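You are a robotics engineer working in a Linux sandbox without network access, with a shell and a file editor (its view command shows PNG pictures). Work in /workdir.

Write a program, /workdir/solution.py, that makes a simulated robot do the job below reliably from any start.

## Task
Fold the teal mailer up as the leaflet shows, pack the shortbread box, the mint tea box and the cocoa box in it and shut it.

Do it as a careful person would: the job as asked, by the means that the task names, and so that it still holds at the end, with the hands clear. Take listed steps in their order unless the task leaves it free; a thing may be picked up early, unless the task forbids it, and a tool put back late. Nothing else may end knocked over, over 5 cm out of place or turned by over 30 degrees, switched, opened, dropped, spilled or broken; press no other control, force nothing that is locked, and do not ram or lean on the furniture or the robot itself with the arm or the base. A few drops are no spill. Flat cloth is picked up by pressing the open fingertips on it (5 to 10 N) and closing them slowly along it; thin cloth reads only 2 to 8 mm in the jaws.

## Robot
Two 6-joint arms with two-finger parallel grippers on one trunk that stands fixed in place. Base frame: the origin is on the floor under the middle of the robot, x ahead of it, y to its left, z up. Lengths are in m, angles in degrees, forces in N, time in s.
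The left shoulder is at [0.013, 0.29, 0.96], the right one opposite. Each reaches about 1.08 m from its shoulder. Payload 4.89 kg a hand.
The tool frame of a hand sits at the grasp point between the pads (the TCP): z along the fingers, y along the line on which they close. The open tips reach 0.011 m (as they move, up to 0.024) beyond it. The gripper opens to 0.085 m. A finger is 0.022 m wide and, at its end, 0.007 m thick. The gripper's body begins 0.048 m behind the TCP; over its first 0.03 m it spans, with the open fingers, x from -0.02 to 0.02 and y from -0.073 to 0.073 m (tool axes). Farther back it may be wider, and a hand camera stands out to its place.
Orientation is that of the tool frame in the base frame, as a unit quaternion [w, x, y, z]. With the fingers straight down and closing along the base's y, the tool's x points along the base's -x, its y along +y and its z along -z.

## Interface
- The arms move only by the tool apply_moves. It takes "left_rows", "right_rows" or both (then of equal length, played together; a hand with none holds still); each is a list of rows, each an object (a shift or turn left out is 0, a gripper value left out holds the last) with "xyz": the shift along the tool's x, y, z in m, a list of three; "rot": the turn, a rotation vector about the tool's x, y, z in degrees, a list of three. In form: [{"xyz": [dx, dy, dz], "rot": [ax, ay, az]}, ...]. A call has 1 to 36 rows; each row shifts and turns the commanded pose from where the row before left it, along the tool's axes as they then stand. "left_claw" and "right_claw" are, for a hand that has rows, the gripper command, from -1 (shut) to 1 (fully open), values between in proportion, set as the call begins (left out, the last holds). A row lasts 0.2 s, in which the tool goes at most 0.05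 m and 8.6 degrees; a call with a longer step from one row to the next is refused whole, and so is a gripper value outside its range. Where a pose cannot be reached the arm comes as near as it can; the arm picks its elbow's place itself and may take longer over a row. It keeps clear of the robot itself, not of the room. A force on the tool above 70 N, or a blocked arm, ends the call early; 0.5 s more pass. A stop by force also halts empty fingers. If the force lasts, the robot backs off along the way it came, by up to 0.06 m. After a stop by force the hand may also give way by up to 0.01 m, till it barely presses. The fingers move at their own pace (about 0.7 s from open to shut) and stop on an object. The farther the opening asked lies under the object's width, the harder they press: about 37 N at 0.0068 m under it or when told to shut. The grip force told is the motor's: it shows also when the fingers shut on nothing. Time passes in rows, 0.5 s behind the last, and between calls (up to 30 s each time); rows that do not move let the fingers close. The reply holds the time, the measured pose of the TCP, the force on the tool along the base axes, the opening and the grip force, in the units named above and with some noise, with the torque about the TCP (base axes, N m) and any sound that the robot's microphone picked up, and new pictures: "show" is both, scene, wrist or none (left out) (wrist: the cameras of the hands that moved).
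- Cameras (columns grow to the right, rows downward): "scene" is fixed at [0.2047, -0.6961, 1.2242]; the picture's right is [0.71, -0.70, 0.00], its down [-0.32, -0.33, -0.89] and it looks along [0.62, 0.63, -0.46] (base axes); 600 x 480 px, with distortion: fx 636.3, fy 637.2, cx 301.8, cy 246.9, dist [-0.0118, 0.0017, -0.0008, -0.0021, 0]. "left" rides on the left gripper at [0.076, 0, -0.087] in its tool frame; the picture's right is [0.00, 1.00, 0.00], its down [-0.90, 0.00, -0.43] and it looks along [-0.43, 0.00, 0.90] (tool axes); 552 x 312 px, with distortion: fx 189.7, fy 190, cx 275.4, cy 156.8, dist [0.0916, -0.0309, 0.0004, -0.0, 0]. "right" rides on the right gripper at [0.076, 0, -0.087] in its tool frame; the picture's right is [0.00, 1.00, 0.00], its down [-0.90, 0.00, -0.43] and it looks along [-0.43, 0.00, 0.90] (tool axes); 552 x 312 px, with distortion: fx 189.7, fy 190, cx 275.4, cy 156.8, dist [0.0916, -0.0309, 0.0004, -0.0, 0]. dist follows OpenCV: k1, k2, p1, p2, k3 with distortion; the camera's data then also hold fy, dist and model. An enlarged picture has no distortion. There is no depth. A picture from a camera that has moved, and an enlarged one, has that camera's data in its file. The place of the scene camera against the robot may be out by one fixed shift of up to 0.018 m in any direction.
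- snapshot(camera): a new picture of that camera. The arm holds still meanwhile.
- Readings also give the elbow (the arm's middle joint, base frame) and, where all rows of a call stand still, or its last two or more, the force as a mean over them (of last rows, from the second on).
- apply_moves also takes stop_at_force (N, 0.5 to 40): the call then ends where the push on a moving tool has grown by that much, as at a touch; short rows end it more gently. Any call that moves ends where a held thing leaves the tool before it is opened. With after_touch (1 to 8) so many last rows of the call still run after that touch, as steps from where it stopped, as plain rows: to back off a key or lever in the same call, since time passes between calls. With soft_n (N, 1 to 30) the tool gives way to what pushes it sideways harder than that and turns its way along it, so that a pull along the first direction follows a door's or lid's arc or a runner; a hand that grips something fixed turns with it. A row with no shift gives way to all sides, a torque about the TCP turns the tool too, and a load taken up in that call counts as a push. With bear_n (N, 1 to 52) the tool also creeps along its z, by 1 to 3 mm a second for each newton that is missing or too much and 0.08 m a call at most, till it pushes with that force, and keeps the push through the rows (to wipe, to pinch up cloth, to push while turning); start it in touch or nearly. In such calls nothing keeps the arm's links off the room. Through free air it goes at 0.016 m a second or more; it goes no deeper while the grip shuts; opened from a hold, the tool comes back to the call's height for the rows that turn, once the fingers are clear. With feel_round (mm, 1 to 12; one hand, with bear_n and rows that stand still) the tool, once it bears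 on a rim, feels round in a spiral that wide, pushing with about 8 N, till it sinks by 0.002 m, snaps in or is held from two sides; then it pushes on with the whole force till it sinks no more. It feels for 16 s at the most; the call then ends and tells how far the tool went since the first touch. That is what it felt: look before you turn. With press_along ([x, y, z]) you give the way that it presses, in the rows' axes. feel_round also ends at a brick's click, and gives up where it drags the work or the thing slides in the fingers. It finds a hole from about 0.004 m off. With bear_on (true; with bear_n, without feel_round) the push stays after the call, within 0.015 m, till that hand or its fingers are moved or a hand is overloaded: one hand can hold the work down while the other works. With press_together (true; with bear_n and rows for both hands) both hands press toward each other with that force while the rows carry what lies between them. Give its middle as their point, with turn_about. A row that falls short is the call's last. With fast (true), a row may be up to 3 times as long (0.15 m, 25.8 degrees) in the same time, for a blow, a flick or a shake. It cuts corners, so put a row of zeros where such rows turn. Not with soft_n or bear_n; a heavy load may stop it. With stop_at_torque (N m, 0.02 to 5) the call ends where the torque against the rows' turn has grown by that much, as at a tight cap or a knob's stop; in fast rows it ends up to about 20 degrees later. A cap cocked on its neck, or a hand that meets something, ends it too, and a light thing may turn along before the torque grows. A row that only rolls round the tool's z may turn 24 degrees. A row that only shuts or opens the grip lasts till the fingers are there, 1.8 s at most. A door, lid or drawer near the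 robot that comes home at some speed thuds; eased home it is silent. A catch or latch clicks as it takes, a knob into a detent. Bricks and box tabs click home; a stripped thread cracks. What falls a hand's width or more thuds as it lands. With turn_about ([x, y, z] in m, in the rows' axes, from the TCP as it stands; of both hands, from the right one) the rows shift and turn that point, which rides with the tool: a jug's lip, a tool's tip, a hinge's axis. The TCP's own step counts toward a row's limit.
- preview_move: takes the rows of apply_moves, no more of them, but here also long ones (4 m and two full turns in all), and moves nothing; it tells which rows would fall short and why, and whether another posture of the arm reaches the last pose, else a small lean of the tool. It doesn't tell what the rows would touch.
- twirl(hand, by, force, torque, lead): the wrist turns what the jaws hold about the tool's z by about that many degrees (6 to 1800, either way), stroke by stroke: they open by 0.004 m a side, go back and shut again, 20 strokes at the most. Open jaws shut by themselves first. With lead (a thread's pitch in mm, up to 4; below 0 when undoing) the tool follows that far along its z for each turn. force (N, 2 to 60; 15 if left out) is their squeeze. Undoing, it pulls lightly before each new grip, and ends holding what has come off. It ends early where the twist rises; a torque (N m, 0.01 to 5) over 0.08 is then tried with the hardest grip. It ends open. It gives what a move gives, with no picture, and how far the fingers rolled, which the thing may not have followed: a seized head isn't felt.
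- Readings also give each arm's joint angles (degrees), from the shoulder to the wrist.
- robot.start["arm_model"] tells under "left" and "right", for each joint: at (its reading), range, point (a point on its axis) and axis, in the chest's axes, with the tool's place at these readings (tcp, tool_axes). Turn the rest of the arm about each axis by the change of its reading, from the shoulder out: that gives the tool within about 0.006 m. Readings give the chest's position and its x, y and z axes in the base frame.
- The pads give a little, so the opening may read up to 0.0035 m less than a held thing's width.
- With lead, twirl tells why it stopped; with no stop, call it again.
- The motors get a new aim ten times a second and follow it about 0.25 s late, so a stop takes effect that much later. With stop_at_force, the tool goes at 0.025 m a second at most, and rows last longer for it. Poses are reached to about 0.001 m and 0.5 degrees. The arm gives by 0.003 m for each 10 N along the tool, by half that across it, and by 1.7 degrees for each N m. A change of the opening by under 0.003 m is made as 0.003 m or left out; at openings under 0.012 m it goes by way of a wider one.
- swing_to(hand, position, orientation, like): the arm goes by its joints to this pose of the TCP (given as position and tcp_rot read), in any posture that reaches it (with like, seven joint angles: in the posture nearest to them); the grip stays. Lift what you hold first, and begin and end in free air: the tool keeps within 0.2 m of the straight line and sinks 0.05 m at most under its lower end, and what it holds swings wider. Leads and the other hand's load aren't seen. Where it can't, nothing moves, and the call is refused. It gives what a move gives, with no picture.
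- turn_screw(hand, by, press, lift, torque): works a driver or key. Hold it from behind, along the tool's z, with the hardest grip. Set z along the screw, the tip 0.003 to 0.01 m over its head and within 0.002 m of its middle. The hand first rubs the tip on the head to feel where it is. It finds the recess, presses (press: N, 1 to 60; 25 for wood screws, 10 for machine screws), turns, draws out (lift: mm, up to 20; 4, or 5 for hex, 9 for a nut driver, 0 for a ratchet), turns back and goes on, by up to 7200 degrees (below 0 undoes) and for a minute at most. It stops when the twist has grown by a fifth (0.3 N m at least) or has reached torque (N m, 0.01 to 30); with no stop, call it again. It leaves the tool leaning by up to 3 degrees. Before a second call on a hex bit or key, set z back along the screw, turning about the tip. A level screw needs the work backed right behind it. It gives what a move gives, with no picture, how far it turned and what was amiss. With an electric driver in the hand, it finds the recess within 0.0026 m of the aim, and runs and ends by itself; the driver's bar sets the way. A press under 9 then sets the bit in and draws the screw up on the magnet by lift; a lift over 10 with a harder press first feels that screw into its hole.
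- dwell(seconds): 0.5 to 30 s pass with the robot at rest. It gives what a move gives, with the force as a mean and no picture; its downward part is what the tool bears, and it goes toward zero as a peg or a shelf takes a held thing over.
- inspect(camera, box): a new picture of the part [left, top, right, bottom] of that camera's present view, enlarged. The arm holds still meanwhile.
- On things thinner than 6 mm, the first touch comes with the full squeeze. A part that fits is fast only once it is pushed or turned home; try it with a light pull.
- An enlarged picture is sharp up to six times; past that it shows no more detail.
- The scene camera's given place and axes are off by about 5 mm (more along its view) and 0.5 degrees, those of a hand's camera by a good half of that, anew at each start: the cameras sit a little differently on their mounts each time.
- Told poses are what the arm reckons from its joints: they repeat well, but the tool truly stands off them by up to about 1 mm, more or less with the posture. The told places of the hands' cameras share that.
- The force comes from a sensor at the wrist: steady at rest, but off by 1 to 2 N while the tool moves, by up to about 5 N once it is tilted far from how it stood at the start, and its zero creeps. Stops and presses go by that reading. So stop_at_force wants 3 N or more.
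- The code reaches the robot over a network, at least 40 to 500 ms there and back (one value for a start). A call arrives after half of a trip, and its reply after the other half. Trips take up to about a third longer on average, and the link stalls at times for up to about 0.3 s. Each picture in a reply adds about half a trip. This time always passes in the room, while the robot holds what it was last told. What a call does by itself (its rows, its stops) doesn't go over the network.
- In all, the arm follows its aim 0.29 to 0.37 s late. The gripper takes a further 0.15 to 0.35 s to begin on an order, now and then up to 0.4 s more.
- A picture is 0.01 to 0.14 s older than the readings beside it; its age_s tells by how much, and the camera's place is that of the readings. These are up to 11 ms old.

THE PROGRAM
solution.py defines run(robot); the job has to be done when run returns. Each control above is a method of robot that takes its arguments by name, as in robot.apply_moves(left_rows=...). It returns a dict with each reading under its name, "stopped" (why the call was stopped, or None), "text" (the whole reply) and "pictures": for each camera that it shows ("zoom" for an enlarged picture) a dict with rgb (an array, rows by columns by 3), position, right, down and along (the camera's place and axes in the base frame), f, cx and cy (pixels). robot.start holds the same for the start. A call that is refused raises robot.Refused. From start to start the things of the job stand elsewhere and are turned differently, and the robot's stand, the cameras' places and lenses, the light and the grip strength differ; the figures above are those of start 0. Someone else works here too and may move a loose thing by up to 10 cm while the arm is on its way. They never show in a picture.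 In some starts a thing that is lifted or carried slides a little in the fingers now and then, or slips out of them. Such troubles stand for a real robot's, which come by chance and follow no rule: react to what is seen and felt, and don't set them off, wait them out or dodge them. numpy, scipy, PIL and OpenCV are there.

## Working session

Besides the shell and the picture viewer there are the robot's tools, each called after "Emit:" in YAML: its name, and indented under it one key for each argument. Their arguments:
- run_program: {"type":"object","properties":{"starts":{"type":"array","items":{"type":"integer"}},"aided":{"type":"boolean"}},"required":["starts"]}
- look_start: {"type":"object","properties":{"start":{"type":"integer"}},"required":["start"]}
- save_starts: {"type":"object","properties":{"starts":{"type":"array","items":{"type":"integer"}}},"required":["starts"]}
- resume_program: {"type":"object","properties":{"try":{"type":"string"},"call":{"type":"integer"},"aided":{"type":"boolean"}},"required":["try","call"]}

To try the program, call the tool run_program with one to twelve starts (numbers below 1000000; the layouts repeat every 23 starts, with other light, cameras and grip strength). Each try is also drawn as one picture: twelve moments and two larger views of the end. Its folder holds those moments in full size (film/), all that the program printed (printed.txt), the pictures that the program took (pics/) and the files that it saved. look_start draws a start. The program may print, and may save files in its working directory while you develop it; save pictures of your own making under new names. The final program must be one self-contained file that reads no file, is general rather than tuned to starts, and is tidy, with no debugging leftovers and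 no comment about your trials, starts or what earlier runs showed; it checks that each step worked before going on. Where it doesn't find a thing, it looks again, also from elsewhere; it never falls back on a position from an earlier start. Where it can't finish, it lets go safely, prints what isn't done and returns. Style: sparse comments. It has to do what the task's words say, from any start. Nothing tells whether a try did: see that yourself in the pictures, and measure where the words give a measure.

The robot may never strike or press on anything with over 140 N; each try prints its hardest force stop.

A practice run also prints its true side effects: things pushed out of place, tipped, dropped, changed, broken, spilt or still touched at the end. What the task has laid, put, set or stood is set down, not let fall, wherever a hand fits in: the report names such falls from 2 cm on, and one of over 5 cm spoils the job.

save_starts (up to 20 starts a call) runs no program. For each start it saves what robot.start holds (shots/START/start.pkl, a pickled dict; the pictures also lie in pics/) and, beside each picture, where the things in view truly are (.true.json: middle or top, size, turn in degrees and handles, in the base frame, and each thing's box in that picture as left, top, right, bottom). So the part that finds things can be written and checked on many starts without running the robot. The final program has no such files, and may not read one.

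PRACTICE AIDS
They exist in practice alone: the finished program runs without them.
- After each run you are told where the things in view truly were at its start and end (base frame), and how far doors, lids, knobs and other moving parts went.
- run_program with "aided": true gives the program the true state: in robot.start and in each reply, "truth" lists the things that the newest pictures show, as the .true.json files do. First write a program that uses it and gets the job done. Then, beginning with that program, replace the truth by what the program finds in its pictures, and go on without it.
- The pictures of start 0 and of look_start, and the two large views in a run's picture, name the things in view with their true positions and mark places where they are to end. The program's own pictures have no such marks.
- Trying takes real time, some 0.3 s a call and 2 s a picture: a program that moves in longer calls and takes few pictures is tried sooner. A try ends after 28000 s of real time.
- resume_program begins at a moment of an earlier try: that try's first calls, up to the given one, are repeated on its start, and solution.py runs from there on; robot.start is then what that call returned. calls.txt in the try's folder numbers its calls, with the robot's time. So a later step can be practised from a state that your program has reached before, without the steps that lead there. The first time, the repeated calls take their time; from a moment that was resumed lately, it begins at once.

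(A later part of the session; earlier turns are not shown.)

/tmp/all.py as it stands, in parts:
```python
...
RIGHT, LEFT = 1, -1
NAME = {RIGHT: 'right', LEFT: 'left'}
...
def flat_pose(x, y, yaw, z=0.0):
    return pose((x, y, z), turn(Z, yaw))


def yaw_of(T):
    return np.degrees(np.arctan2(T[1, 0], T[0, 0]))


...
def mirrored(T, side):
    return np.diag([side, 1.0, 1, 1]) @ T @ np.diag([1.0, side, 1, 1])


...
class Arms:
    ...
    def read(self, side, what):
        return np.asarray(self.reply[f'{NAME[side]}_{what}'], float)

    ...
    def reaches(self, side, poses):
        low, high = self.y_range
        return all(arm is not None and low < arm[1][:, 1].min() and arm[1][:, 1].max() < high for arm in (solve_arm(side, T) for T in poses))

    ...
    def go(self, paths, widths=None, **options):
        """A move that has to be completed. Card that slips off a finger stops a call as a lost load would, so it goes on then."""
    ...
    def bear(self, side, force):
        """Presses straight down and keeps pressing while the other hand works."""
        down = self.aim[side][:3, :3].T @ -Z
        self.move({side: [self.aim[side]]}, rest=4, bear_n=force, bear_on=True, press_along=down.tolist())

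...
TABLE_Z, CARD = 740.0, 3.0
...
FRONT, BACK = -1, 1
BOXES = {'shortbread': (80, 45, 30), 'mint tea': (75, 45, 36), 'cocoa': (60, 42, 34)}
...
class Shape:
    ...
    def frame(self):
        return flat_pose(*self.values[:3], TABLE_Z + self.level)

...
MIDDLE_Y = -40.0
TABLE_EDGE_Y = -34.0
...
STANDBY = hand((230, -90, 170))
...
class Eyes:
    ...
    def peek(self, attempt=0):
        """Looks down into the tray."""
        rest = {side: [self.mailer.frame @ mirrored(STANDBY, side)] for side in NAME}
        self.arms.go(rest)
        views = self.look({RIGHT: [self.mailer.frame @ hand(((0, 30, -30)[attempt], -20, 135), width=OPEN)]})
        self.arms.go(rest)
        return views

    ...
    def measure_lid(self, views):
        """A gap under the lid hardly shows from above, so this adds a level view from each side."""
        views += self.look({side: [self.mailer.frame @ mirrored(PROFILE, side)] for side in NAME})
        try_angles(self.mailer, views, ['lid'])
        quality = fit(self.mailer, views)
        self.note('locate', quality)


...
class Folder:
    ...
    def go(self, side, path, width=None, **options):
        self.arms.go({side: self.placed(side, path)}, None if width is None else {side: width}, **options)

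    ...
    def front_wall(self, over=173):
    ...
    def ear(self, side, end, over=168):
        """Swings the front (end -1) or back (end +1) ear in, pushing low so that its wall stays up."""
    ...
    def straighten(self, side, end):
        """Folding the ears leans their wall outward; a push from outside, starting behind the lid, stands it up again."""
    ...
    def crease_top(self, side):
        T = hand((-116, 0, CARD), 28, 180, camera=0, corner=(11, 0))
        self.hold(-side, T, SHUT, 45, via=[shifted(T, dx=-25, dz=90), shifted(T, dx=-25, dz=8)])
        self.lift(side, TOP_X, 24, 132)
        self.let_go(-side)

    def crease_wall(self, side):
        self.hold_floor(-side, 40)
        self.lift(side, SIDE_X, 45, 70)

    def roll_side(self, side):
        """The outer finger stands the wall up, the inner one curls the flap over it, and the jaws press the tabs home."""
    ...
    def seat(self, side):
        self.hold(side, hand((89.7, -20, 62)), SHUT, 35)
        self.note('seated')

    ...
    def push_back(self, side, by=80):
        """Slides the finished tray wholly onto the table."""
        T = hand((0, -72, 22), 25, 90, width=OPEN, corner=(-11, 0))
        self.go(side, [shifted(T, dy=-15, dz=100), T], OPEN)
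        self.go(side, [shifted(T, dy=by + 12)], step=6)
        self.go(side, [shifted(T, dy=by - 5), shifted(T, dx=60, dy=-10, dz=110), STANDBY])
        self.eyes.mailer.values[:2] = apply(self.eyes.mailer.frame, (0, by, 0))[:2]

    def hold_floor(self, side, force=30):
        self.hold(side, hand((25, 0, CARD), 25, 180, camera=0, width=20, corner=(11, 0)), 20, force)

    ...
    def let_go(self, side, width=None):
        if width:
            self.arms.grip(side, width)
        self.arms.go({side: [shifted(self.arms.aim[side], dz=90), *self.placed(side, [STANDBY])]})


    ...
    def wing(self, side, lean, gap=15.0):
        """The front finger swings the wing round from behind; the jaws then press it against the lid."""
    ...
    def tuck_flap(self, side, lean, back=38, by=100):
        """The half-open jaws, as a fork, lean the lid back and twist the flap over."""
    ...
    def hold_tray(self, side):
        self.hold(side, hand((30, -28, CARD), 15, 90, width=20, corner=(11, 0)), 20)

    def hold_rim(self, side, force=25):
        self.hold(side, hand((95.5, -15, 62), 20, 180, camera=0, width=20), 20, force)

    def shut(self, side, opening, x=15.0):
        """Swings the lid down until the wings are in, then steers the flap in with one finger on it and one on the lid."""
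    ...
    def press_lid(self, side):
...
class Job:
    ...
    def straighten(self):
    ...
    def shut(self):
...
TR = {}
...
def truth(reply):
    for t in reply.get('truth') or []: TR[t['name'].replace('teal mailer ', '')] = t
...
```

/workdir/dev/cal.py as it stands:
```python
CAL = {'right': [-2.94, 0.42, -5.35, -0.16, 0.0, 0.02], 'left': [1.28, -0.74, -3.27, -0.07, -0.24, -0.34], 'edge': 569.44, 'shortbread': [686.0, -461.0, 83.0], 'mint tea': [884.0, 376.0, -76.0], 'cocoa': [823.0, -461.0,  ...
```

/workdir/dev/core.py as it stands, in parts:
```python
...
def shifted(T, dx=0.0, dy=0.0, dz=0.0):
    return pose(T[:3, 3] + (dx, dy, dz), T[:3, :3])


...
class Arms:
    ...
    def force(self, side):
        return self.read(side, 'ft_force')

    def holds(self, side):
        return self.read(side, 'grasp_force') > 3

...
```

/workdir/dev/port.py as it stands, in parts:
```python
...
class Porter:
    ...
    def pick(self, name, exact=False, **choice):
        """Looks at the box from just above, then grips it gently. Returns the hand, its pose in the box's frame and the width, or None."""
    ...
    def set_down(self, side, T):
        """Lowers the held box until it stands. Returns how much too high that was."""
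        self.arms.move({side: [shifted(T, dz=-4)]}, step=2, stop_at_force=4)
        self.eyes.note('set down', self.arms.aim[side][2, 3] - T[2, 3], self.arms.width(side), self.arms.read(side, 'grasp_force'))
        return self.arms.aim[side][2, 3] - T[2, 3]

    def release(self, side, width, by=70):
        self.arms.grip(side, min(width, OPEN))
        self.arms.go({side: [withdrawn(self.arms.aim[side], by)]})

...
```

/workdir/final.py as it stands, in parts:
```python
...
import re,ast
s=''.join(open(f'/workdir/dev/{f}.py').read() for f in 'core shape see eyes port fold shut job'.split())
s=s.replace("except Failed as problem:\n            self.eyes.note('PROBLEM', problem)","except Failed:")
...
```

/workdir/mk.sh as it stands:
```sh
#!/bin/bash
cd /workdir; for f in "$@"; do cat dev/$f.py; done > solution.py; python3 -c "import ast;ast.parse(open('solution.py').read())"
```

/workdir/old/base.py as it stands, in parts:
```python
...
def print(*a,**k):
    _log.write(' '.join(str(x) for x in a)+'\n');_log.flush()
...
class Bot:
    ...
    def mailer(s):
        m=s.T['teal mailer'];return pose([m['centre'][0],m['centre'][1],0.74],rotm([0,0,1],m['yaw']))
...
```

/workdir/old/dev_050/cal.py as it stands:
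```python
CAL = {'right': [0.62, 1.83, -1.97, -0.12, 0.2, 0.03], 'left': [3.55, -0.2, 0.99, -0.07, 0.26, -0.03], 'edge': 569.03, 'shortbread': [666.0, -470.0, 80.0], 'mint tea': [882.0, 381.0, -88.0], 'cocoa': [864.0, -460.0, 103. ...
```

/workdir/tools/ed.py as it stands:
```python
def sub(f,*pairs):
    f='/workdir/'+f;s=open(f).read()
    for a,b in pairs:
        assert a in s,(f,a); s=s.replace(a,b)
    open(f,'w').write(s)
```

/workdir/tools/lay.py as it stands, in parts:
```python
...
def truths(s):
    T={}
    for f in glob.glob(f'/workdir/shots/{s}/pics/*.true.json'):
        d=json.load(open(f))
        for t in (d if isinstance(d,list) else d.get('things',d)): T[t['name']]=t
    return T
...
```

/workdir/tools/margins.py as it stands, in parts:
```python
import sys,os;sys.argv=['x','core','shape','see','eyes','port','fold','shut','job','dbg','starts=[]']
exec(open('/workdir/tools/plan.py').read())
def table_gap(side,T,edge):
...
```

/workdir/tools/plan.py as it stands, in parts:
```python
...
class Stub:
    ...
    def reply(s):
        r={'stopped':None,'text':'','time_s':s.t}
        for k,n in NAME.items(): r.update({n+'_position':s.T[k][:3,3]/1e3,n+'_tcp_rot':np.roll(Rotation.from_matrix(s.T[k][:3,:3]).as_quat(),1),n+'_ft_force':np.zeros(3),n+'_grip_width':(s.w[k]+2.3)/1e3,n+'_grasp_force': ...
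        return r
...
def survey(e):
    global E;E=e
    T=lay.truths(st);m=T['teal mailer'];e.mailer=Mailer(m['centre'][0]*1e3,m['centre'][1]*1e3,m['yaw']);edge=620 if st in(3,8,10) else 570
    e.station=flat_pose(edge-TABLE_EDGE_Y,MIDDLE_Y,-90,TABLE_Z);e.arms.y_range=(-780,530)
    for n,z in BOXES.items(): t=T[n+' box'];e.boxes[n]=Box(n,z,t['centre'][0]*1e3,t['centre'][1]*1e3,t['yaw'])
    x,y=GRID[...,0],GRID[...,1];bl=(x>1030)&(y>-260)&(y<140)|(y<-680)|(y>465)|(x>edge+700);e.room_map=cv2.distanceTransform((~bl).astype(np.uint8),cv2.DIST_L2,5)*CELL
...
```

```bash
cd /workdir && cat $(find runs/059_start33 -name log.txt) | cut -c1-330 | tail -60; cat dev/dbg.py
```

```text
 713.2 . wing        L [-1. -0. -1.] 68 R [ 4. -5. 30.] 21
 720.4 locate      [695.3, -38.6, -90.8] err [3.3, 0.4, -0.8] l=-26 bw=91 llw=99/97 0.9
 726.4 shortbread  [963.0, -442.79, 164.63] h 30.0 q 0.99 err [-1.0, -0.8, -0.4]
 733.4 gripped     44.8 5.7 0.79 -0.22
 742.3 carried     44.8 5.9 [-0.8, -0.3, -0.7] None
 742.3 slip        [0.0, 0.0, 0.0] 0.97
 750.7 set down    0.2 44.8 5.8
 760.2 slid out    44.8 [-0.8, -0.2, 1.5]
 770.2 locate      [695.3, -41.2, -90.6] err [3.3, -0.2, -0.6] lwt=97/94 0.89
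 770.2 shown       s [48, 4, 18] y-1 t0 [0.64, 0.0, 0.0]
 780.2 fits        shortbread 0.91 [50.57, 3.61, 3.0] -1.16
 783.5 mint tea    [864.71, 380.03, 71.48] h 36.0 q 0.94 err [-0.3, 0.0, 0.5]
 790.8 gripped     44.8 5.2 0.63 -0.28
 797.5 carried     42.4 0.1 [-0.4, 1.4, -0.8] stopped in row 26 (left hand): the held thing left the tool; the commanded pose is now the measured one
 803.9 locate      [695.2, -40.6, -90.6] err [3.2, 0.4, -0.6] lfe=93/90 0.8
 803.9 shown       s [48, 4, 18] y-1 t0 m [-123, -26, 18] y0 t0 [0.65, 0.0, 0.0]
 813.8 fits        shortbread 0.91 [51.22, 4.41, 3.0] -1.17
 819.6 mint tea    [666.71, 79.63, 1.5] h 36.0 q 0.78 err [0.7, -2.4, 1.5]
 824.8 mint tea    [667.62, 80.37, -0.44] h 36.0 q 0.88 err [1.6, -1.6, -0.4]
 831.9 gripped     74.5 5.2 0.73 -0.07
 838.7 carried     74.5 5.0 [-0.7, 0.7, -1.5] None
 841.5 set down    0.44 74.5 4.8
 848.5 mint tea    [663.69, 342.04, -0.46] h 36.0 q 0.97 err [0.7, 1.0, -0.5]
 856.3 gripped     44.8 4.1 0.67 -0.38
 862.9 carried     44.8 2.8 [-0.3, 1.2, -1.1] None
 869.3 locate      [695.3, -41.1, -90.5] err [3.3, -0.1, -0.5] 0.89
 869.3 shown       s [48, 4, 18] y-1 t0 m [-24, 2, 21] y3 t0 [0.61, 0.5, 0.0]
 879.0 fits        shortbread 0.89 [50.95, 3.95, 3.0] -1.51
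 894.1 mint tea    [696.0, -18.89, 4.11] h 36.0 q 0.81 err [2.0, -1.9, 1.1]
 896.9 mint tea    [695.45, -17.13, 3.36] h 36.0 q 0.72 err [1.4, -0.1, 0.4]
 904.0 gripped     44.8 5.7 0.97 0.27
 912.0 carried     44.8 5.6 [-0.6, 1.0, -0.8] None
 915.0 set down    -0.3 44.8 5.4
 920.2 mint tea    [702.67, 341.92, 3.74] h 36.0 q 0.94 err [-0.3, 0.9, 0.7]
 927.4 gripped     44.8 5.1 0.77 -0.21
 934.0 carried     44.8 5.7 [-0.6, 1.2, -1.8] None
 934.0 slip        [0.0, 0.0, 0.0] 0.98
 942.6 set down    -0.4 44.8 5.0
 952.1 slid out    44.8 [0.1, 1.3, -1.4]
 962.1 locate      [695.4, -39.7, -90.5] err [3.4, -0.7, -0.5] 0.89
 962.1 shown       s [49, 4, 18] y-1 t0 m [-48, 5, 21] y0 t0 [0.65, 0.61, 0.0]
 972.0 fits        shortbread 0.94 [50.91, 3.63, 3.0] -1.28
 972.0 fits        mint tea 0.92 [-48.87, 4.46, 3.0] -0.07
 974.9 cocoa       [823.49, -462.31, 83.01] h 34.0 q 0.84 err [0.5, -1.3, 1.0]
 981.9 gripped     59.9 6.0 0.6 0.37
 989.9 carried     59.9 4.9 [-0.4, 0.3, -0.8] None
 989.9 slip        [0.0, 0.0, 0.0] 0.95
 998.0 set down    0.11 59.9 5.6
1009.6 locate      [695.5, -39.4, -90.5] err [3.5, -0.4, -0.5] rfe=93/90 lwt=100/94 0.88
1009.6 shown       s [49, 4, 18] y-1 t0 m [-48, 5, 21] y0 t0 c [2, -4, 20] y-1 t0 [0.7, 0.6, 0.59]
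1025.7 . lid 42      L [-1. -3. 25.] 21 R [0. 1. 2.] 64
1031.1 . lid off     L [-1. -3. 25.] 21 R [-1.  0.  0.] 64
1037.4 . wedged      L [-1. -2. 24.] 21 R [ 0. -4.  2.] 65
1039.6 . entered     L [-1. -2. 25.] 21 R [ 2. -3.  7.] 66
1043.6 . down        L [-1. -3. 25.] 21 R [-2. -0.  4.] 64
1050.2 . released    L [-2. -3. 25.] 21 R [-0.  0. -0.] 64
1060.5 . pressed     L [-1. -0. -1.] 20 R [ 0. -0.  1.] 0
1065.4 . pressed     L [-1. -1. -1.] 20 R [ 0. -0.  1.] 0
1071.9 locate      [695.1, -39.4, -90.7] err [2.1, -0.4, -0.7] l=92 lwt=100/94 tf=88/89 0.96
1076.9 locate      [694.4, -39.6, -90.3] err [1.4, -0.6, -0.3] l=94 0.8

import pickle
_log = open('log.txt', 'w')
TR = {}
def log(*a):
    _log.write(' '.join(str(x) for x in a) + '\n'); _log.flush()
def truth(reply):
    for t in reply.get('truth') or []: TR[t['name'].replace('teal mailer ', '')] = t
def true_frame():
    m = TR['teal mailer']; return flat_pose(m['centre'][0] * 1000, m['centre'][1] * 1000, m['yaw'], 740)
SHORT = lambda n: ''.join(w[0] for w in n.split())
LOOK = False; HIDE = []
def note(self, tag):
    a = self.arms; sur = 'OPT' in globals()
    extra = [l for l in a.reply['text'].split('\n') if l and not l.startswith(('time_s', 'left_', 'right_', 'chest', 'left joints', 'right joints'))]
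    if sur: truth(a.reply)
    elif LOOK:
        for t in TR.values(): t['old'] = 1
        truth(a.robot.snapshot(camera='scene'))
    if not LOOK:
        R = self.eyes.mailer.frame[:3, :3].T
        return log(f"{a.reply['time_s']:6.1f} . {tag:11s}", 'L', (R @ a.force(LEFT)).round(), round(a.width(LEFT)), 'R', (R @ a.force(RIGHT)).round(), round(a.width(RIGHT)), *extra)
    D = np.linalg.inv(self.eyes.mailer.frame) @ true_frame() if 'teal mailer' in TR else np.eye(4)
    R = self.eyes.mailer.frame[:3, :3].T
    log(f"{a.reply['time_s']:6.1f} {tag:11s}", 'off', D[:2, 3].round(), round(yaw_of(D), 1), 'tilt', TR.get('teal mailer', {}).get('tilt'), '|', *[f"{SHORT(k)}={t['now']:.0f}" for k, t in sorted(TR.items()) if abs(t.get('now', 0)) > 1.5 and 'old' not in t and (LOOK or tag == 'TRUE') and not (HIDE and SHORT(k) in HIDE)],
        '| L', (R @ a.force(LEFT)).round(), round(a.width(LEFT)), 'R', (R @ a.force(RIGHT)).round(), round(a.width(RIGHT)), *extra, a.robot.touched() if sur else '')
Folder.note = note

def aided_drag(a, goal, side=RIGHT):
    G = hand((0, 30, CARD), width=OPEN)
    for it in range(6):
        M = true_frame(); d = apart(M, goal); log('drag', M[:2, 3], yaw_of(M))
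        if d[0] < 2.5 and d[1] < 1.5: break
        aim = blend(M, goal, 1.2)
        a.go({side: [shifted(M @ G, dz=30), shifted(M @ G, dz=2)]}, {side: OPEN})
        a.go({side: [shifted(M @ G, dz=-3)]}, step=2)
        a.go({side: [shifted(aim @ G, dz=-3)]}, step=20)
        a.go({side: [shifted(aim @ G, dz=30)]}, show='wrist'); truth(a.reply)

def relocate(self):
    a = self.arms
    truth(a.reply if 'OPT' in globals() else a.robot.snapshot(camera='scene'))
    self.frame = true_frame()
Folder.relocate = relocate


SHOTS = []
def keep(tag, reply):
    truth(reply)
    for name, p in reply['pictures'].items():
        SHOTS.append(dict(tag=tag, name=name, pic=p, reply={k: v for k, v in reply.items() if k not in ('pictures', 'arm_model')}, truth={k: dict(v) for k, v in TR.items()}))
    pickle.dump(SHOTS, open('shots.pkl', 'wb'))

def f1(x): return str(np.round(x, 2).tolist() if isinstance(x, (np.ndarray, float, np.floating)) else {k: round(float(v), 2) for k, v in x.items()} if isinstance(x, dict) else x)
LONG = {'front': 'front wall', 'back': 'back wall', 'lid': 'lid', 'flap': 'tuck flap', 'ear': 'ear', 'wing': 'lid wing', 'outer': 'outer wall', 'top': 'wall top', 'inner': 'inner wall'}
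def long_name(c): return LONG[c] if isinstance(c, str) else ' '.join([NAME[c[1]]] + [{-1: 'front', 1: 'back'}[e] for e in c[2:]] + [LONG[c[0]]])
SEEN = {}
def eyes_note(self, tag, *more):
    out = []
    if tag in BOXES:
        b = self.boxes[tag]; t = TR.get(tag + ' box'); out = [b.values, 'h', b.size[2], 'q', getattr(b, 'quality', None)]
        if t: out += ['err', np.r_[b.values[:2] - np.array(t['centre'][:2]) * 1e3, wrap(b.values[2] - t['yaw'], 180)].round(1)]
    if tag == 'shown':
        for n in BOXES:
            t = TR.get(n + ' box'); p = apply(np.linalg.inv(true_frame()), np.array(t['centre']) * 1e3).round().astype(int) if t else [999]
            if abs(p[0]) < 260: out += [n[0] + ('?' if 'old' in t else ''), p, f"y{round(wrap(t['yaw'] - TR['teal mailer']['yaw'] - 90, 180))}", f"t{t.get('tilt')}"]
    if tag in ('survey', 'locate'):
        m = self.mailer; t = TR.get('teal mailer'); out = [m.values[:3].round(1)]
        if t: out += ['err', np.r_[m.values[:2] - np.array(t['centre'][:2]) * 1e3, wrap(m.values[2] - t['yaw'])].round(1)]
        for c in m.creases:
            t = TR.get(long_name(c), {'old': 1}); now = (m.angle(c), t.get('now', 0) if 'old' not in t else SEEN.get(c, (0, 0))[1])
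            if c not in SEEN or np.abs(np.subtract(now, SEEN[c])).max() > 2.5 or 'old' not in t and abs(now[0] - now[1]) > 6:
                SEEN[c] = now; out += [f"{SHORT(long_name(c))}={now[0]:.0f}" + (f"/{now[1]:.0f}" if 'old' not in t else '')]
    log(f"{self.arms.reply['time_s']:6.1f} {tag:11s}", *map(f1, out), *map(f1, more))
Eyes.note = eyes_note
def eyes_glance(self, side):
    t = self.arms.reply['time_s']
    if not SHOTS or SHOTS[-1]['t'] != t:
        for v in TR.values(): v['old'] = 1
    r = self.arms.robot.snapshot(camera=NAME[side]); truth(r); w = self.arms.width(side)
    SHOTS.append(dict(name=NAME[side], pic=r['pictures'][NAME[side]], t=t, mount=self.mounts[side], truth={k: dict(v) for k, v in TR.items()}, peek=w < 80, T=self.arms.measured(side), w=w,
        mailer=self.mailer and (self.mailer.values.copy(), list(self.mailer.creases))))
    return View(r['pictures'][NAME[side]], self.mounts[side], w)
Eyes.glance = eyes_glance
def save(): pickle.dump(SHOTS, open('shots.pkl', 'wb'))

STAGES = [[('back', 89), ('lid', -11)], [('front', 90)], [(('ear', RIGHT, d), 93) for d in NAME], [(('ear', LEFT, d), 93) for d in NAME], [],
    [('front', 90), ('back', 90), *[((c, s), 90) for c in ('outer', 'top', 'inner') for s in NAME], *[(('ear', s, d), 90) for s in NAME for d in NAME]], [('flap', 55), (('wing', RIGHT), 95)], [(('wing', LEFT), 95)]]
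def resume(robot, stage):
    """Eyes as they would be after so many stages, from the truth and the calibration of the earlier try."""
    if 'left_position' not in robot.start: robot.start = robot.dwell(seconds=0.5)
    a = Arms(robot); e = Eyes(a)
    for c in ('scene',): truth(robot.snapshot(camera=c))
    t = TR.setdefault('teal mailer', CAL.get('mailer')); e.mailer = Mailer(t['centre'][0] * 1e3, t['centre'][1] * 1e3, t['yaw'])
    for c, v in sum(STAGES[:stage], []): e.mailer.expect(c, v)
    e.station = flat_pose(CAL['edge'] - TABLE_EDGE_Y, MIDDLE_Y, -90, TABLE_Z); a.y_range = (-780, 530)
    for s in NAME: e.mounts[s][:] = CAL[NAME[s]]
    for n, z in BOXES.items(): e.boxes[n] = Box(n, z, *CAL[n])
    x, y = GRID[..., 0], GRID[..., 1]; bl = (x > 1030) & (y > -260) & (y < 140) | (y < -680) | (y > 465) | (x > CAL['edge'] + 700); e.room_map = cv2.distanceTransform((~bl).astype(np.uint8), cv2.DIST_L2, 5) * CELL
    return a, e, Folder(a, e), Porter(a, e)
```

```bash
cd /workdir && tail -22 $(find runs/059_start26 -name log.txt) | cut -c1-260; echo; grep -n '' runs/059_start33/calls.txt | sed -n 318,362p | cut -c1-170; cat dev/t8.py dev/t9.py tools/cal.py; for d in runs/05[09]_* runs/045_*; do grep -hE 'gripped|carried' $(find $d -name log.txt) | awk '{printf "%s:%s/%s ", substr($2,1,1),$3,$4}'; echo; done
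```

```text
 729.0 fits        shortbread 0.97 [50.18, 5.08, 3.0] -0.83
 729.0 fits        mint tea 1.0 [-46.59, 1.66, 3.0] -0.79
 732.3 cocoa       [933.52, -580.95, 88.71] h 34.0 q 1.0 err [-1.5, -1.9, 0.7]
 739.2 gripped     59.6 7.1 0.63 0.98
 748.1 carried     59.6 7.3 [-0.4, -0.3, -0.7] None
 748.1 slip        [0.0, 0.0, 0.0] 0.94
 755.1 set down    -0.19 59.6 7.3
 765.8 locate      [739.3, -38.8, -89.7] err [2.3, -0.8, -0.7] rwt=100/94 0.94
 765.8 shown       s [48, 6, 18] y-1 t0 m [-48, 4, 21] y-1 t0 c [0, -7, 20] y-1 t0 [0.5, 0.55, 0.56]
 779.7 . lid 42      L [-1. -3. 25.] 21 R [0. 2. 2.] 64
 782.0 PROBLEM     the right hand cannot reach [751. -54. 936.]
 789.2 locate      [739.3, -39.2, -89.7] err [2.3, -1.2, 0.3] l=18/21 lfe=93/90 rwt=100/94 tf=43/53 0.92
 792.8 locate      [738.3, -39.3, -89.9] err [1.3, -1.3, 0.1] l=22 rwt=100/94 rlw=99/96 0.6
 807.4 . lid off     L [-2. -3. 25.] 21 R [ 0. -2.  0.] 64
 813.3 . wedged      L [-2. -3. 24.] 21 R [ 0. -3.  3.] 65
 815.9 . entered     L [-2. -3. 25.] 21 R [ 2. -2.  1.] 65
 817.8 . down        L [-2. -3. 25.] 21 R [0. 1. 4.] 64
 823.6 . released    L [-2. -3. 25.] 21 R [-0. -1. -0.] 64
 832.1 . pressed     L [-1. -0.  1.] 19 R [-0.  0.  1.] 0
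 836.7 . pressed     L [-1. -0.  1.] 19 R [-0. -0.  1.] 0
 842.5 locate      [740.7, -39.6, -89.7] err [1.7, -1.6, 0.3] l=81 rwt=100/94 tf=91/89 0.95
 845.9 locate      [740.1, -39.6, -90.0] err [1.1, -1.6, -0.0] l=89 rwt=100/94 tf=86 0.86

318:318 826.9 s apply_moves
319:319 829.8 s apply_moves
320:320 831.9 s apply_moves
321:321 832.3 s snapshot
322:322 838.7 s apply_moves
323:323 841.5 s apply_moves
324:324 843.3 s apply_moves
325:325 844.8 s apply_moves
326:326 848.5 s apply_moves
327:327 848.9 s snapshot
328:328 851.2 s apply_moves
329:329 854.1 s apply_moves
330:330 856.3 s apply_moves
331:331 856.8 s snapshot
332:332 862.9 s apply_moves
333:333 864.9 s apply_moves
334:334 866.4 s apply_moves
335:335 869.3 s apply_moves
336:336 869.7 s snapshot
337:337 870.3 s snapshot
338:338 873.5 s apply_moves
339:339 876.1 s apply_moves
340:340 876.5 s snapshot
341:341 879.0 s apply_moves
342:342 881.3 s apply_moves
343:343 881.8 s snapshot
344:344 882.4 s snapshot
345:345 884.9 s apply_moves
346:346 885.3 s snapshot
347:347 886.0 s snapshot
348:348 888.3 s apply_moves
349:349 891.0 s apply_moves
350:350 891.4 s snapshot
351:351 894.1 s apply_moves
352:352 896.9 s apply_moves
353:353 897.3 s snapshot
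354:354 899.0 s apply_moves
355:355 901.9 s apply_moves
356:356 904.0 s apply_moves
357:357 904.4 s snapshot
358:358 912.0 s apply_moves
359:359 915.0 s apply_moves
360:360 917.1 s apply_moves
361:361 918.5 s apply_moves
362:362 920.2 s apply_moves

def resumed(robot, stage, *more):
    a, e, f, p = resume(robot, stage); job = Job.__new__(Job); job.arms, job.eyes, job.folder, job.porter = a, e, f, p
    for c, v in more: e.mailer.expect(c, v)
    return job
def run(robot):
    try: test(robot); log('DONE')
    except Failed as x: log('FAILED', x)
    finally: save()
def test(robot):
    global LOOK, HIDE
    job = resumed(robot, 7, ('lid', -26), ('back', 89)); e, a, f = job.eyes, job.arms, job.folder; a.y_range = (-780, 530)
    e.mailer.values[:3] = 689.6, -40.2, -87.9; LOOK = True; HIDE = 'rfe lfe rbe lbe row low rwt lwt riw liw fw'.split()
    go = f.go
    def slow(side, path, width=None, **o):
        if o.get('step') == 8 and len(path) > 1:
            for k, T in enumerate(path): go(side, [T], width, **o); (k > 3 or len(path) < 4) and f.note('  step')
        else: go(side, path, width, **o)

    f.hold_tray(RIGHT); f.wing(LEFT, e.mailer.lean()); f.let_go(RIGHT); f.note('end')
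import sys,re;sys.path[:0]=['/workdir/tools'];import lay,numpy as np
r=sys.argv[1];t=float(sys.argv[2]);S=[s for s in lay.shots(r) if s['t']<=t];C={s['name']:np.round(s['mount'],2).tolist() for s in S}
C['edge']=float(re.search(r'survey.*, ([\d.]+)\]$',open(f'/workdir/runs/{r}/log.txt').read(),re.M).group(1))
for n in('shortbread','mint tea','cocoa'): b=S[-1]['truth'][n+' box'];C[n]=[b['centre'][0]*1e3,b['centre'][1]*1e3,b['yaw']]
C['mailer']={k:S[-1]['truth']['teal mailer'][k] for k in('centre','yaw')}
open('/workdir/dev/cal.py','w').write(f'CAL = {C}\n');print(C)
print([l.strip() for l in open(f'/workdir/runs/{r}/calls.txt') if abs(float(l.split()[1])-t)<2])
g:41.6/5.6 c:41.6/5.8 g:44.8/5.4 c:44.8/5.8 g:44.8/4.8 c:44.8/5.4 g:44.8/3.8 c:44.8/3.2 g:59.5/5.3 c:59.5/5.6 
g:44.9/4.1 c:44.9/4.1 g:41.5/4.8 c:41.5/4.8 g:44.9/4.2 c:44.9/4.2 g:44.9/4.3 c:44.9/4.5 g:59.5/5.1 c:57.1/0.0 g:57.1/0.0 g:59.5/4.1 c:59.5/3.7 
g:44.7/7.4 c:44.7/6.7 g:44.5/6.0 c:44.5/6.1 g:41.5/6.6 c:41.5/6.8 g:44.7/7.5 c:44.7/6.4 g:44.7/5.5 c:44.7/5.3 g:59.5/6.5 c:59.5/6.1 
g:44.5/6.7 c:44.5/7.0 g:44.5/6.8 c:44.5/6.1 g:41.5/7.2 c:41.5/7.7 g:44.5/9.3 c:44.5/9.2 g:44.5/8.8 c:44.5/9.5 g:58.0/0.0 g:59.5/7.8 c:59.5/8.1 
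g:41.5/6.4 c:41.5/7.2 g:44.9/5.9 c:44.9/7.5 g:44.9/6.6 c:44.9/6.1 g:44.9/4.3 c:44.9/4.2 g:44.9/5.9 c:44.9/5.7 g:59.5/5.7 c:59.5/5.8 
g:42.0/0.0 g:44.4/7.0 c:44.4/6.5 g:44.4/6.6 c:44.4/6.8 g:44.4/5.7 c:44.4/5.5 g:44.4/5.5 c:44.4/5.9 g:59.5/6.4 c:59.3/6.7 
g:44.5/6.7 c:44.5/6.6 g:41.6/7.8 c:41.6/7.4 g:44.5/9.8 c:44.5/9.0 g:44.5/6.8 c:44.5/7.1 g:59.2/7.7 c:59.2/7.9 
g:44.4/6.2 c:44.4/6.7 g:41.5/6.9 c:41.5/7.2 g:44.4/9.1 c:44.4/9.2 g:44.4/6.0 c:44.4/5.9 g:59.2/8.5 c:59.2/9.0 
g:41.6/7.7 c:41.6/8.1 g:44.3/7.3 c:44.3/7.3 g:79.7/5.9 c:79.7/5.3 g:44.8/8.0 c:44.8/7.9 g:44.8/5.8 c:44.3/8.7 g:59.7/7.3 c:59.7/7.7 
g:44.4/6.5 c:44.4/7.0 g:44.4/5.7 c:44.4/6.4 g:41.7/6.5 c:41.7/6.2 g:44.4/6.6 c:44.4/5.9 g:44.7/5.3 c:44.7/5.6 g:59.7/6.0 c:59.7/5.9 
g:41.5/7.1 c:41.5/7.5 g:44.5/6.5 c:44.5/6.4 g:44.5/10.0 c:44.5/9.7 g:44.5/6.9 c:44.5/6.9 g:58.1/0.0 g:59.5/9.3 c:59.5/9.5 
g:44.3/5.6 c:44.3/4.4 g:44.7/5.3 c:44.7/5.7 g:41.6/4.6 c:41.6/4.5 g:44.7/4.4 c:44.7/5.0 g:44.7/4.3 c:44.7/4.9 g:59.6/4.7 c:59.6/5.3 
g:41.6/6.3 c:41.6/6.2 g:44.3/6.1 c:44.3/5.7 g:44.8/5.7 c:44.8/5.6 g:44.3/5.8 c:44.3/5.3 g:59.7/5.5 c:59.7/5.2 
g:44.4/7.2 c:44.4/6.7 g:59.6/7.1 c:59.6/7.3 g:44.8/7.7 c:44.8/7.6 g:44.4/7.4 c:44.4/7.0 g:59.6/7.1 c:59.6/7.3 
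g:42.0/5.8 c:42.0/5.9 g:44.4/5.4 c:44.4/5.6 g:44.9/5.5 c:44.9/5.5 g:44.4/7.7 c:44.4/8.3 g:44.4/5.4 c:44.4/5.3 g:59.6/5.6 c:59.6/5.5 
g:41.6/4.7 c:41.6/5.3 g:44.8/4.3 c:44.8/4.7 g:44.8/4.2 c:44.8/4.6 g:44.8/5.4 c:44.8/4.6 g:44.8/3.7 c:44.8/4.2 g:60.0/5.9 c:60.0/5.9 
g:44.5/7.2 c:44.5/7.3 g:44.7/8.2 c:44.7/8.3 g:41.6/10.3 c:41.6/10.4 g:44.5/7.7 c:44.5/7.4 g:44.5/10.5 c:44.5/9.8 g:59.3/10.1 c:59.3/10.1 
g:42.1/6.2 c:42.1/5.7 g:44.8/5.8 c:44.8/5.2 g:44.8/5.7 c:44.8/5.9 g:44.8/5.2 c:42.4/0.1 g:74.5/5.2 c:74.5/5.0 g:44.8/4.1 c:44.8/2.8 g:44.8/5.7 c:44.8/5.6 g:44.8/5.1 c:44.8/5.7 g:59.9/6.0 c:59.9/4.9 
g:44.8/5.0 c:44.8/5.6 g:74.9/4.1 c:74.9/4.1 g:60.2/4.8 c:60.2/4.8 g:45.1/3.6 c:45.1/3.7 g:44.8/4.3 c:44.8/5.0 g:59.5/4.3 c:59.5/4.1 
g:41.6/6.5 c:41.6/6.2 g:44.8/5.7 c:44.8/6.2 g:44.8/6.6 c:44.8/6.8 g:44.8/7.0 c:44.8/6.7 g:44.8/6.5 c:44.8/6.2 g:59.5/6.0 c:59.5/6.2 
g:44.5/5.7 c:44.5/5.8 g:44.8/6.6 c:44.8/7.1 g:41.6/6.0 c:41.6/6.6 g:44.8/6.8 c:44.8/6.3 g:44.5/7.3 c:44.5/7.9 g:59.5/6.1 c:59.5/5.8 
g:41.6/7.9 c:41.6/7.5 g:44.4/7.1 c:44.4/7.6 g:44.9/7.9 c:44.9/8.1 g:44.4/7.0 c:44.4/7.2 g:59.6/5.3 c:59.6/5.4 
g:41.6/7.0 c:41.6/6.8 g:44.4/6.1 c:44.4/6.2 g:44.9/6.8 c:44.9/7.0 g:44.9/6.7 c:44.9/6.2 g:44.4/6.7 c:44.4/6.4 g:59.6/6.5 c:59.2/6.3 
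g:41.6/5.7 c:41.6/5.8 g:44.5/5.9 c:44.5/5.7 g:44.9/6.5 c:44.9/6.0 g:44.9/4.8 c:44.9/4.8 g:59.5/6.5 c:59.5/6.0 
g:44.8/6.4 c:44.8/6.0 g:59.6/6.2 c:59.6/6.4 g:44.8/6.2 c:44.8/6.1 g:44.8/6.7 c:44.8/5.3 g:59.6/6.0 c:59.6/5.8 
g:41.6/6.8 c:41.6/6.0 g:44.7/6.0 c:44.7/5.5 g:44.7/5.4 c:44.7/5.6 g:44.7/7.2 c:44.7/7.2 g:44.7/6.2 c:44.7/4.9 g:59.5/6.0 c:59.5/6.0 
g:41.6/7.9 c:41.6/7.5 g:44.5/7.5 c:44.5/6.5 g:44.8/8.0 c:44.8/7.7 g:44.8/5.4 c:44.8/5.4 g:44.8/4.5 c:42.0/0.1 g:44.5/7.1 c:44.5/7.2 g:59.7/7.3 c:59.7/6.7 
g:44.6/7.1 c:44.6/7.0 g:44.6/8.5 c:44.6/7.8 g:41.6/10.4 c:41.6/10.9 g:44.9/8.3 c:44.9/8.2 g:44.9/7.8 c:44.9/7.1 g:59.1/10.0 c:59.1/9.7 
```

```bash
cd /workdir && cat tools/plan.py | head -70; grep -n "holds\|SQUEEZE" dev/{core,shape,see,eyes,port,fold,shut,job}.py; grep -h survey runs/0[45]*/log.txt | awk '{print $NF}' | sort -n | uniq -c | awk '{printf "%s ", $2}'
```

```text
"""dry run of a whole program on saved layouts with a kinematic stub and perfect eyes: python3 tools/plan.py files... [starts=..]"""
import sys,os;sys.path[:0]=['/workdir/tools'];import lay,time,traceback
os.chdir('/tmp');o=dict(a.split('=') for a in sys.argv[1:] if '=' in a);STUB=1
open('/tmp/all.py','w').write(''.join(open(f'/workdir/dev/{f}.py').read() for f in sys.argv[1:] if '=' not in f));exec(compile(open('/tmp/all.py').read(),'/tmp/all.py','exec'))
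np.set_printoptions(precision=0,suppress=True,linewidth=200)
class Stub:
    Refused=KeyError
    def __init__(s): s.T={1:hand((550,-300,1000),camera=180),-1:hand((550,100,1000),camera=180)};s.t=0;s.w={1:85,-1:85};s.start=s.reply();s.gap=999;s.ymax=0
    def reply(s):
        r={'stopped':None,'text':'','time_s':s.t}
        for k,n in NAME.items(): r.update({n+'_position':s.T[k][:3,3]/1e3,n+'_tcp_rot':np.roll(Rotation.from_matrix(s.T[k][:3,:3]).as_quat(),1),n+'_ft_force':np.zeros(3),n+'_grip_width':(s.w[k]+2.3)/1e3,n+'_grasp_force':20})
        return r
    def dwell(s,seconds): s.t+=seconds;return s.reply()
    def apply_moves(s,**k):
        s.t+=.9
        for i in range(len(k.get('left_rows') or k['right_rows'])):
            s.t+=.2
            for h,n in NAME.items():
                if n+'_claw' in k: s.w[h]=(k[n+'_claw']+1)*42.5
                if n+'_rows' in k: r=k[n+'_rows'][i];s.T[h]=s.T[h]@pose(np.array(r['xyz'])*1e3,turn(r['rot'],1))
            s.gap=min(s.gap,arm_gap(s.T[1],s.T[-1]));s.ymax=max(s.ymax,solve_arm(-1,s.T[-1])[1][:,1].max())
        return s.reply()
def survey(e):
    global E;E=e
    T=lay.truths(st);m=T['teal mailer'];e.mailer=Mailer(m['centre'][0]*1e3,m['centre'][1]*1e3,m['yaw']);edge=620 if st in(3,8,10) else 570
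    e.station=flat_pose(edge-TABLE_EDGE_Y,MIDDLE_Y,-90,TABLE_Z);e.arms.y_range=(-780,530)
    for n,z in BOXES.items(): t=T[n+' box'];e.boxes[n]=Box(n,z,t['centre'][0]*1e3,t['centre'][1]*1e3,t['yaw'])
    x,y=GRID[...,0],GRID[...,1];bl=(x>1030)&(y>-260)&(y<140)|(y<-680)|(y>465)|(x>edge+700);e.room_map=cv2.distanceTransform((~bl).astype(np.uint8),cv2.DIST_L2,5)*CELL
Eyes.survey=survey;Eyes.look=lambda e,paths,**k:e.arms.go(paths);Eyes.locate=lambda e,*a,**k:e.arms.go({s:[e.station@mirrored(WATCH[0],s)] for s in NAME})
Eyes.note=lambda e,tag,*m:L.append(f'cage{m[0]:.0f}/{m[1]}') if tag=='cage' else L.append(tag[0]) if tag in BOXES else None
Folder.note=lambda *a:None
def log(*a): L.append(' '.join(map(str,a)))
Eyes.measure_lid=lambda e,v:e.arms.go({s:[e.mailer.frame@mirrored(PROFILE,s)] for s in NAME});Eyes.glance=lambda *a:None;fit=lambda *a,**k:1;slippage=lambda *a:np.zeros(3);slippage.match=1;shown=lambda *a:1
find_box=lambda n,v,near,l:Box(n,E.boxes[n].size,*E.boxes[n].values);shown=lambda b,v:E.boxes[b.colour].level
for st in eval(o.get('starts','range(20)')):
    L=[];r=Stub();t=time.time();run(r)
    print(st,*L,'gap %.0f y %.0f robot %.0f t %.1f'%(r.gap,r.ymax,r.t,time.time()-t))
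dev/core.py:156:    def holds(self, side):
dev/port.py:5:SQUEEZE = 2.5
dev/port.py:84:                self.arms.grip(side, width - SQUEEZE)
dev/port.py:88:                if self.arms.holds(side) and (quality > 0.42 or not exact):
dev/port.py:109:        if not stopped and self.arms.holds(side):
dev/port.py:112:        if self.arms.holds(side):
dev/port.py:255:        self.arms.grip(side, width - SQUEEZE)
dev/port.py:295:        if self.arms.holds(side) and not self.arms.move({side: [shifted(home, dz=60), shifted(home, dz=28)]}, step=20):
dev/fold.py:180:            if self.arms.holds(side) and self.arms.width(side) > 4:
566.62] 566.67] 566.68] 566.75] 566.95] 567.21] 567.56] 567.7] 567.78] 568.06] 568.13] 568.19] 568.3] 568.41] 568.56] 568.74] 568.8] 568.91] 569.03] 569.06] 569.07] 569.16] 569.28] 569.32] 569.35] 569.44] 569.48] 569.51] 569.58] 569.59] 569.6] 569.64] 569.67] 569.77] 569.8] 569.81] 569.82] 569.87] 569.88] 569.96] 569.98] 569.99] 570.02] 570.25] 570.27] 570.28] 570.34] 570.42] 617.58] 618.18] 618.3] 618.33] 619.04] 619.18] 619.24] 
```

```bash
cd /workdir && cat > tools/reach.py <<'EOF'
"""which steps fail to reach, by table edge and offset of the tray"""
import sys,re
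sys.argv=[sys.argv[0]]+'core shape see eyes port fold shut job'.split()+['starts=[]']
exec(open('/workdir/tools/plan.py').read())
from collections import Counter
st=0
def trial(edge,dx,dy,yaw,lean):
    global L
    L=[];job=Job(Stub());e,f=job.eyes,job.folder;survey(e);bad=[]
    e.station=flat_pose(edge-TABLE_EDGE_Y,MIDDLE_Y,-90,TABLE_Z)
    T=e.station@flat_pose(dx,dy,yaw);e.mailer.values[:3]=*T[:2,3],yaw_of(T)
    def t(name,fn):
        for s in NAME: job.arms.robot.T[s]=job.arms.aim[s]=e.mailer.frame@mirrored(STANDBY,s)
        try: fn()
        except Failed as x: bad.append((name,sys.exc_info()[2].tb_next and [q.lineno for q in traceback.extract_tb(sys.exc_info()[2]) if q.name not in('go','move','both','t','<lambda>','hold')][-1]))
    t('back',f.back_wall);t('front',lambda:(f.front_wall(),f.let_go(LEFT)))
    for s in NAME:
        t(f'ear{s}',lambda:(f.hold_floor(-s),f.ear(s,FRONT),f.ear(s,BACK),f.go(s,[STANDBY]),f.let_go(-s)))
        t(f'top{s}',lambda:f.crease_top(s))
        t(f'wall{s}',lambda:(f.crease_wall(s),f.roll_side(s),f.let_go(s,30),f.seat(s),f.let_go(s),f.let_go(-s,30)))
    t('straight',lambda:(f.hold_floor(RIGHT),f.straighten(LEFT,BACK),f.straighten(LEFT,FRONT),f.go(LEFT,[STANDBY])))
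    t('push',lambda:f.push_back(RIGHT))
    T=e.station@flat_pose(dx,dy+80,yaw);e.mailer.values[:3]=*T[:2,3],yaw_of(T)
    t('tuck',lambda:(f.hold_tray(LEFT),f.tuck_flap(RIGHT,lean-12),f.let_go(LEFT)))
    for s in NAME: t(f'wing{s}',lambda:(f.hold_tray(-s),f.wing(s,lean),f.let_go(-s)))
    t('peek',lambda:[e.peek(k) for k in range(3)])
    for o in (90+lean,66,40): t(f'shut{o>80}',lambda:(f.hold_rim(LEFT),f.shut(RIGHT,o),f.let_go(LEFT),f.press_lid(RIGHT),f.let_go(RIGHT)))
    t('lid',lambda:e.measure_lid([]))
    return bad
Stub.apply_moves=lambda s,**k:(s.w.update({h:(k[n+'_claw']+1)*42.5 for h,n in NAME.items() if n+'_claw' in k}),s.reply())[1]
Arms.measured=lambda a,side:getattr(a,'last',{}).get(side,a.robot.T[side])
_plan=Arms.plan
def plan(a,*x):
    tr=_plan(a,*x)
    if all(a.reaches(s,p[1:]) for s,p in tr.items()):
        for s,p in tr.items(): a.robot.T[s]=p[-1]
    return tr
Arms.plan=plan
for edge in (520,545,570,600,620,635,650):
    C=Counter()
    for dx,dy,yaw,lean in product((-12,12),(-6,10),(-3,3),(10,26)): C.update(set(trial(edge,dx,dy,yaw,lean)))
    print(edge,dict(C),flush=True)
EOF
time python3 tools/reach.py 2>&1 | tail -20
```

```text
520 {('wall1', 1146): 16, ('wall-1', 1146): 16}
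545 {('wall1', 1146): 16, ('wall-1', 1146): 16}
570 {('wall1', 1146): 16, ('wall-1', 1146): 16}
600 {('wall1', 1146): 16, ('wall-1', 1146): 16}
620 {('wall1', 1146): 16, ('wall-1', 1146): 16, ('shutFalse', 1281): 6, ('shutTrue', 1281): 6, ('tuck', 1243): 4, ('back', 1049): 2}
635 {('wall1', 1146): 16, ('shutFalse', 1281): 14, ('wall-1', 1146): 16, ('shutTrue', 1281): 14, ('tuck', 1243): 2, ('back', 1049): 6, ('tuck', 1242): 4, ('wing1', 1212): 2}
650 {('wall1', 1146): 16, ('shutFalse', 1281): 16, ('wall-1', 1146): 16, ('shutTrue', 1281): 16, ('back', 1049): 8, ('tuck', 1242): 7, ('wing1', 1212): 4, ('tuck', 1243): 2, ('wing-1', 1212): 2, ('tuck', 1237): 1}
real	1m1.096s
user	1m0.862s
sys	0m0.140s
```

```bash
cd /workdir && for n in 1049 1146 1212 1237 1242 1243 1281; do sed -n ${n}p /tmp/all.py; done; python3 - <<'EOF'
import sys;sys.path[:0]=['/workdir/tools'];import lay
for s in range(20):
    T=lay.truths(s); print(s,[k for k in T if 'mailer' not in k and 'box' not in k], end=' ')
EOF
grep -h survey runs/059*/log.txt | cut -c1-200
```

```text
        self.go(RIGHT, [lifter(a) for a in arc(30, 92)], step=15)
            raise Failed(f'the {NAME[side]} wall did not roll over')
        self.go(side, [shifted(start, dx=60, dy=-60, dz=80), shifted(start, dx=50, dz=10), start], 48)
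        self.go(side, [withdrawn(start, 60), start], 60, step=25)
        self.go(side, [fork(lean, width=60, offset=20)], step=10)
        self.go(side, [fork(lean)], 18, rest=3)
        self.go(side, [withdrawn(straddle(62, 56), 30)], width)
0 [] 1 [] 2 [] 3 [] 4 [] 5 [] 6 [] 7 [] 8 [] 9 [] 10 [] 11 [] 12 [] 13 [] 14 [] 15 [] 16 [] 17 [] 18 [] 19 []   10.8 survey      [751.2, -71.3, -57.9] err [-0.8, 0.7, 0.1] 0.99 [-0.01, 567.7]
   8.7 survey      [754.0, -147.6, -29.6] err [-1.0, 0.4, -0.6] 0.99 [0.01, 568.74]
  10.1 survey      [762.2, -119.5, -62.7] err [-0.8, -0.5, 0.3] 0.98 [0.0, 569.16]
   8.4 survey      [763.5, -88.6, -94.9] err [0.5, -0.6, 0.1] 0.99 [0.0, 618.18]
   8.7 survey      [777.2, -161.0, -1.8] err [0.2, 0.0, 0.2] 0.98 [0.01, 569.32]
   9.9 survey      [728.0, -143.3, -70.9] err [-0.0, 0.7, 0.1] 0.99 [0.0, 569.64]
  10.2 survey      [699.5, -32.1, -81.4] err [-0.5, -0.1, -0.4] 0.99 [-0.0, 569.77]
  13.4 survey      [750.1, -34.7, -104.0] err [1.1, 0.3, 0.0] 0.99 [0.0, 569.81]
   8.9 survey      [750.5, -164.6, -2.3] err [0.5, 0.4, -0.3] 0.98 [0.0, 569.99]
  12.2 survey      [798.8, -4.0, 146.5] err [-1.2, -0.0, 0.5] 0.98 [-0.01, 567.56]
```

```bash
cd /workdir && python3 - <<'EOF'
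import sys;sys.path[:0]=['/workdir/tools']
from ed import sub
sub('dev/core.py',("'grasp_force') > 3","'grasp_force') > 1.2"))
EOF
grep -n -A9 "def push_back" dev/fold.py; sed -n 66,96p dev/port.py
cat > dev/t11.py <<'EOF'
def run(robot):
    global SQUEEZE
    truth(robot.start); job = Job(robot); job.eyes.survey()
    k = int(abs(TR['teal mailer']['yaw'])) % 2
    for name in BOXES:
        SQUEEZE = (5, 8)[int(job.eyes.mailer.values[1] < -100)]
        held = job.porter.pick(name)
        if held:
            side, G, width = held; T = job.arms.aim[side]
            job.arms.go({side: [shifted(T, dz=15)]}, step=10); print(name, SQUEEZE, job.arms.width(side), job.arms.read(side, 'grasp_force'), job.arms.force(side))
            job.porter.set_down(side, T); job.porter.release(side, width + 22, 85)
EOF
./mk.sh core shape see eyes port fold shut job dbg t11
```

```text
166:    def push_back(self, side, by=80):
167-        """Slides the finished tray wholly onto the table."""
168-        T = hand((0, -72, 22), 25, 90, width=OPEN, corner=(-11, 0))
169-        self.go(side, [shifted(T, dy=-15, dz=100), T], OPEN)
170-        self.go(side, [shifted(T, dy=by + 12)], step=6)
171-        self.go(side, [shifted(T, dy=by - 5), shifted(T, dx=60, dy=-10, dz=110), STANDBY])
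172-        self.eyes.mailer.values[:2] = apply(self.eyes.mailer.frame, (0, by, 0))[:2]
173-
174-    def hold_floor(self, side, force=30):
175-        self.hold(side, hand((25, 0, CARD), 25, 180, camera=0, width=20, corner=(11, 0)), 20, force)
            box = self.eyes.boxes[name]
            side, options = side_of(box), self.grasps(box, **choice)
            if not options:
                return None
            G, width, opening = options[0]
            hover = withdrawn(box.frame @ G, 85)
            seen = find_box(name, self.eyes.look({side: self.way(side, hover)}), box.values[:2], box.level)
            if seen is None:
                self.eyes.find(name)
                continue
            seen.values[2] = box.values[2] + wrap(seen.values[2] - box.values[2], 180)
            self.eyes.boxes[name] = seen
            self.eyes.note(name)
            if max(apart(seen.frame, box.frame)) > 8 or (seen.size != box.size).any():
                continue
            T = seen.frame @ G
            self.arms.go({side: [withdrawn(T, 45)]}, {side: opening}, rest=1)
            if not self.arms.move({side: [T]}, stop_at_force=8):
                self.arms.grip(side, width - SQUEEZE)
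                self.gripped, held = self.eyes.glance(side), Box(name, seen.size, *seen.values, seen.level)
                quality = fit(held, [self.gripped], reaches=(6, 4, 2))
                self.eyes.note('gripped', self.arms.width(side), self.arms.read(side, 'grasp_force'), quality, (held.values - seen.values)[:2] @ T[:2, 0])
                if self.arms.holds(side) and (quality > 0.42 or not exact):
                    return side, G, width
            self.release(side, opening, 85)
        raise Failed(f'the {name} box could not be gripped')

    def way(self, side, T):
        """The straight way to a pose, or by way of the standby pose where the wrist cannot turn that way round."""
        return [T] if self.arms.reaches(side, between(self.arms.aim[side], T)) else [self.eyes.station @ mirrored(STANDBY, side), T]
```

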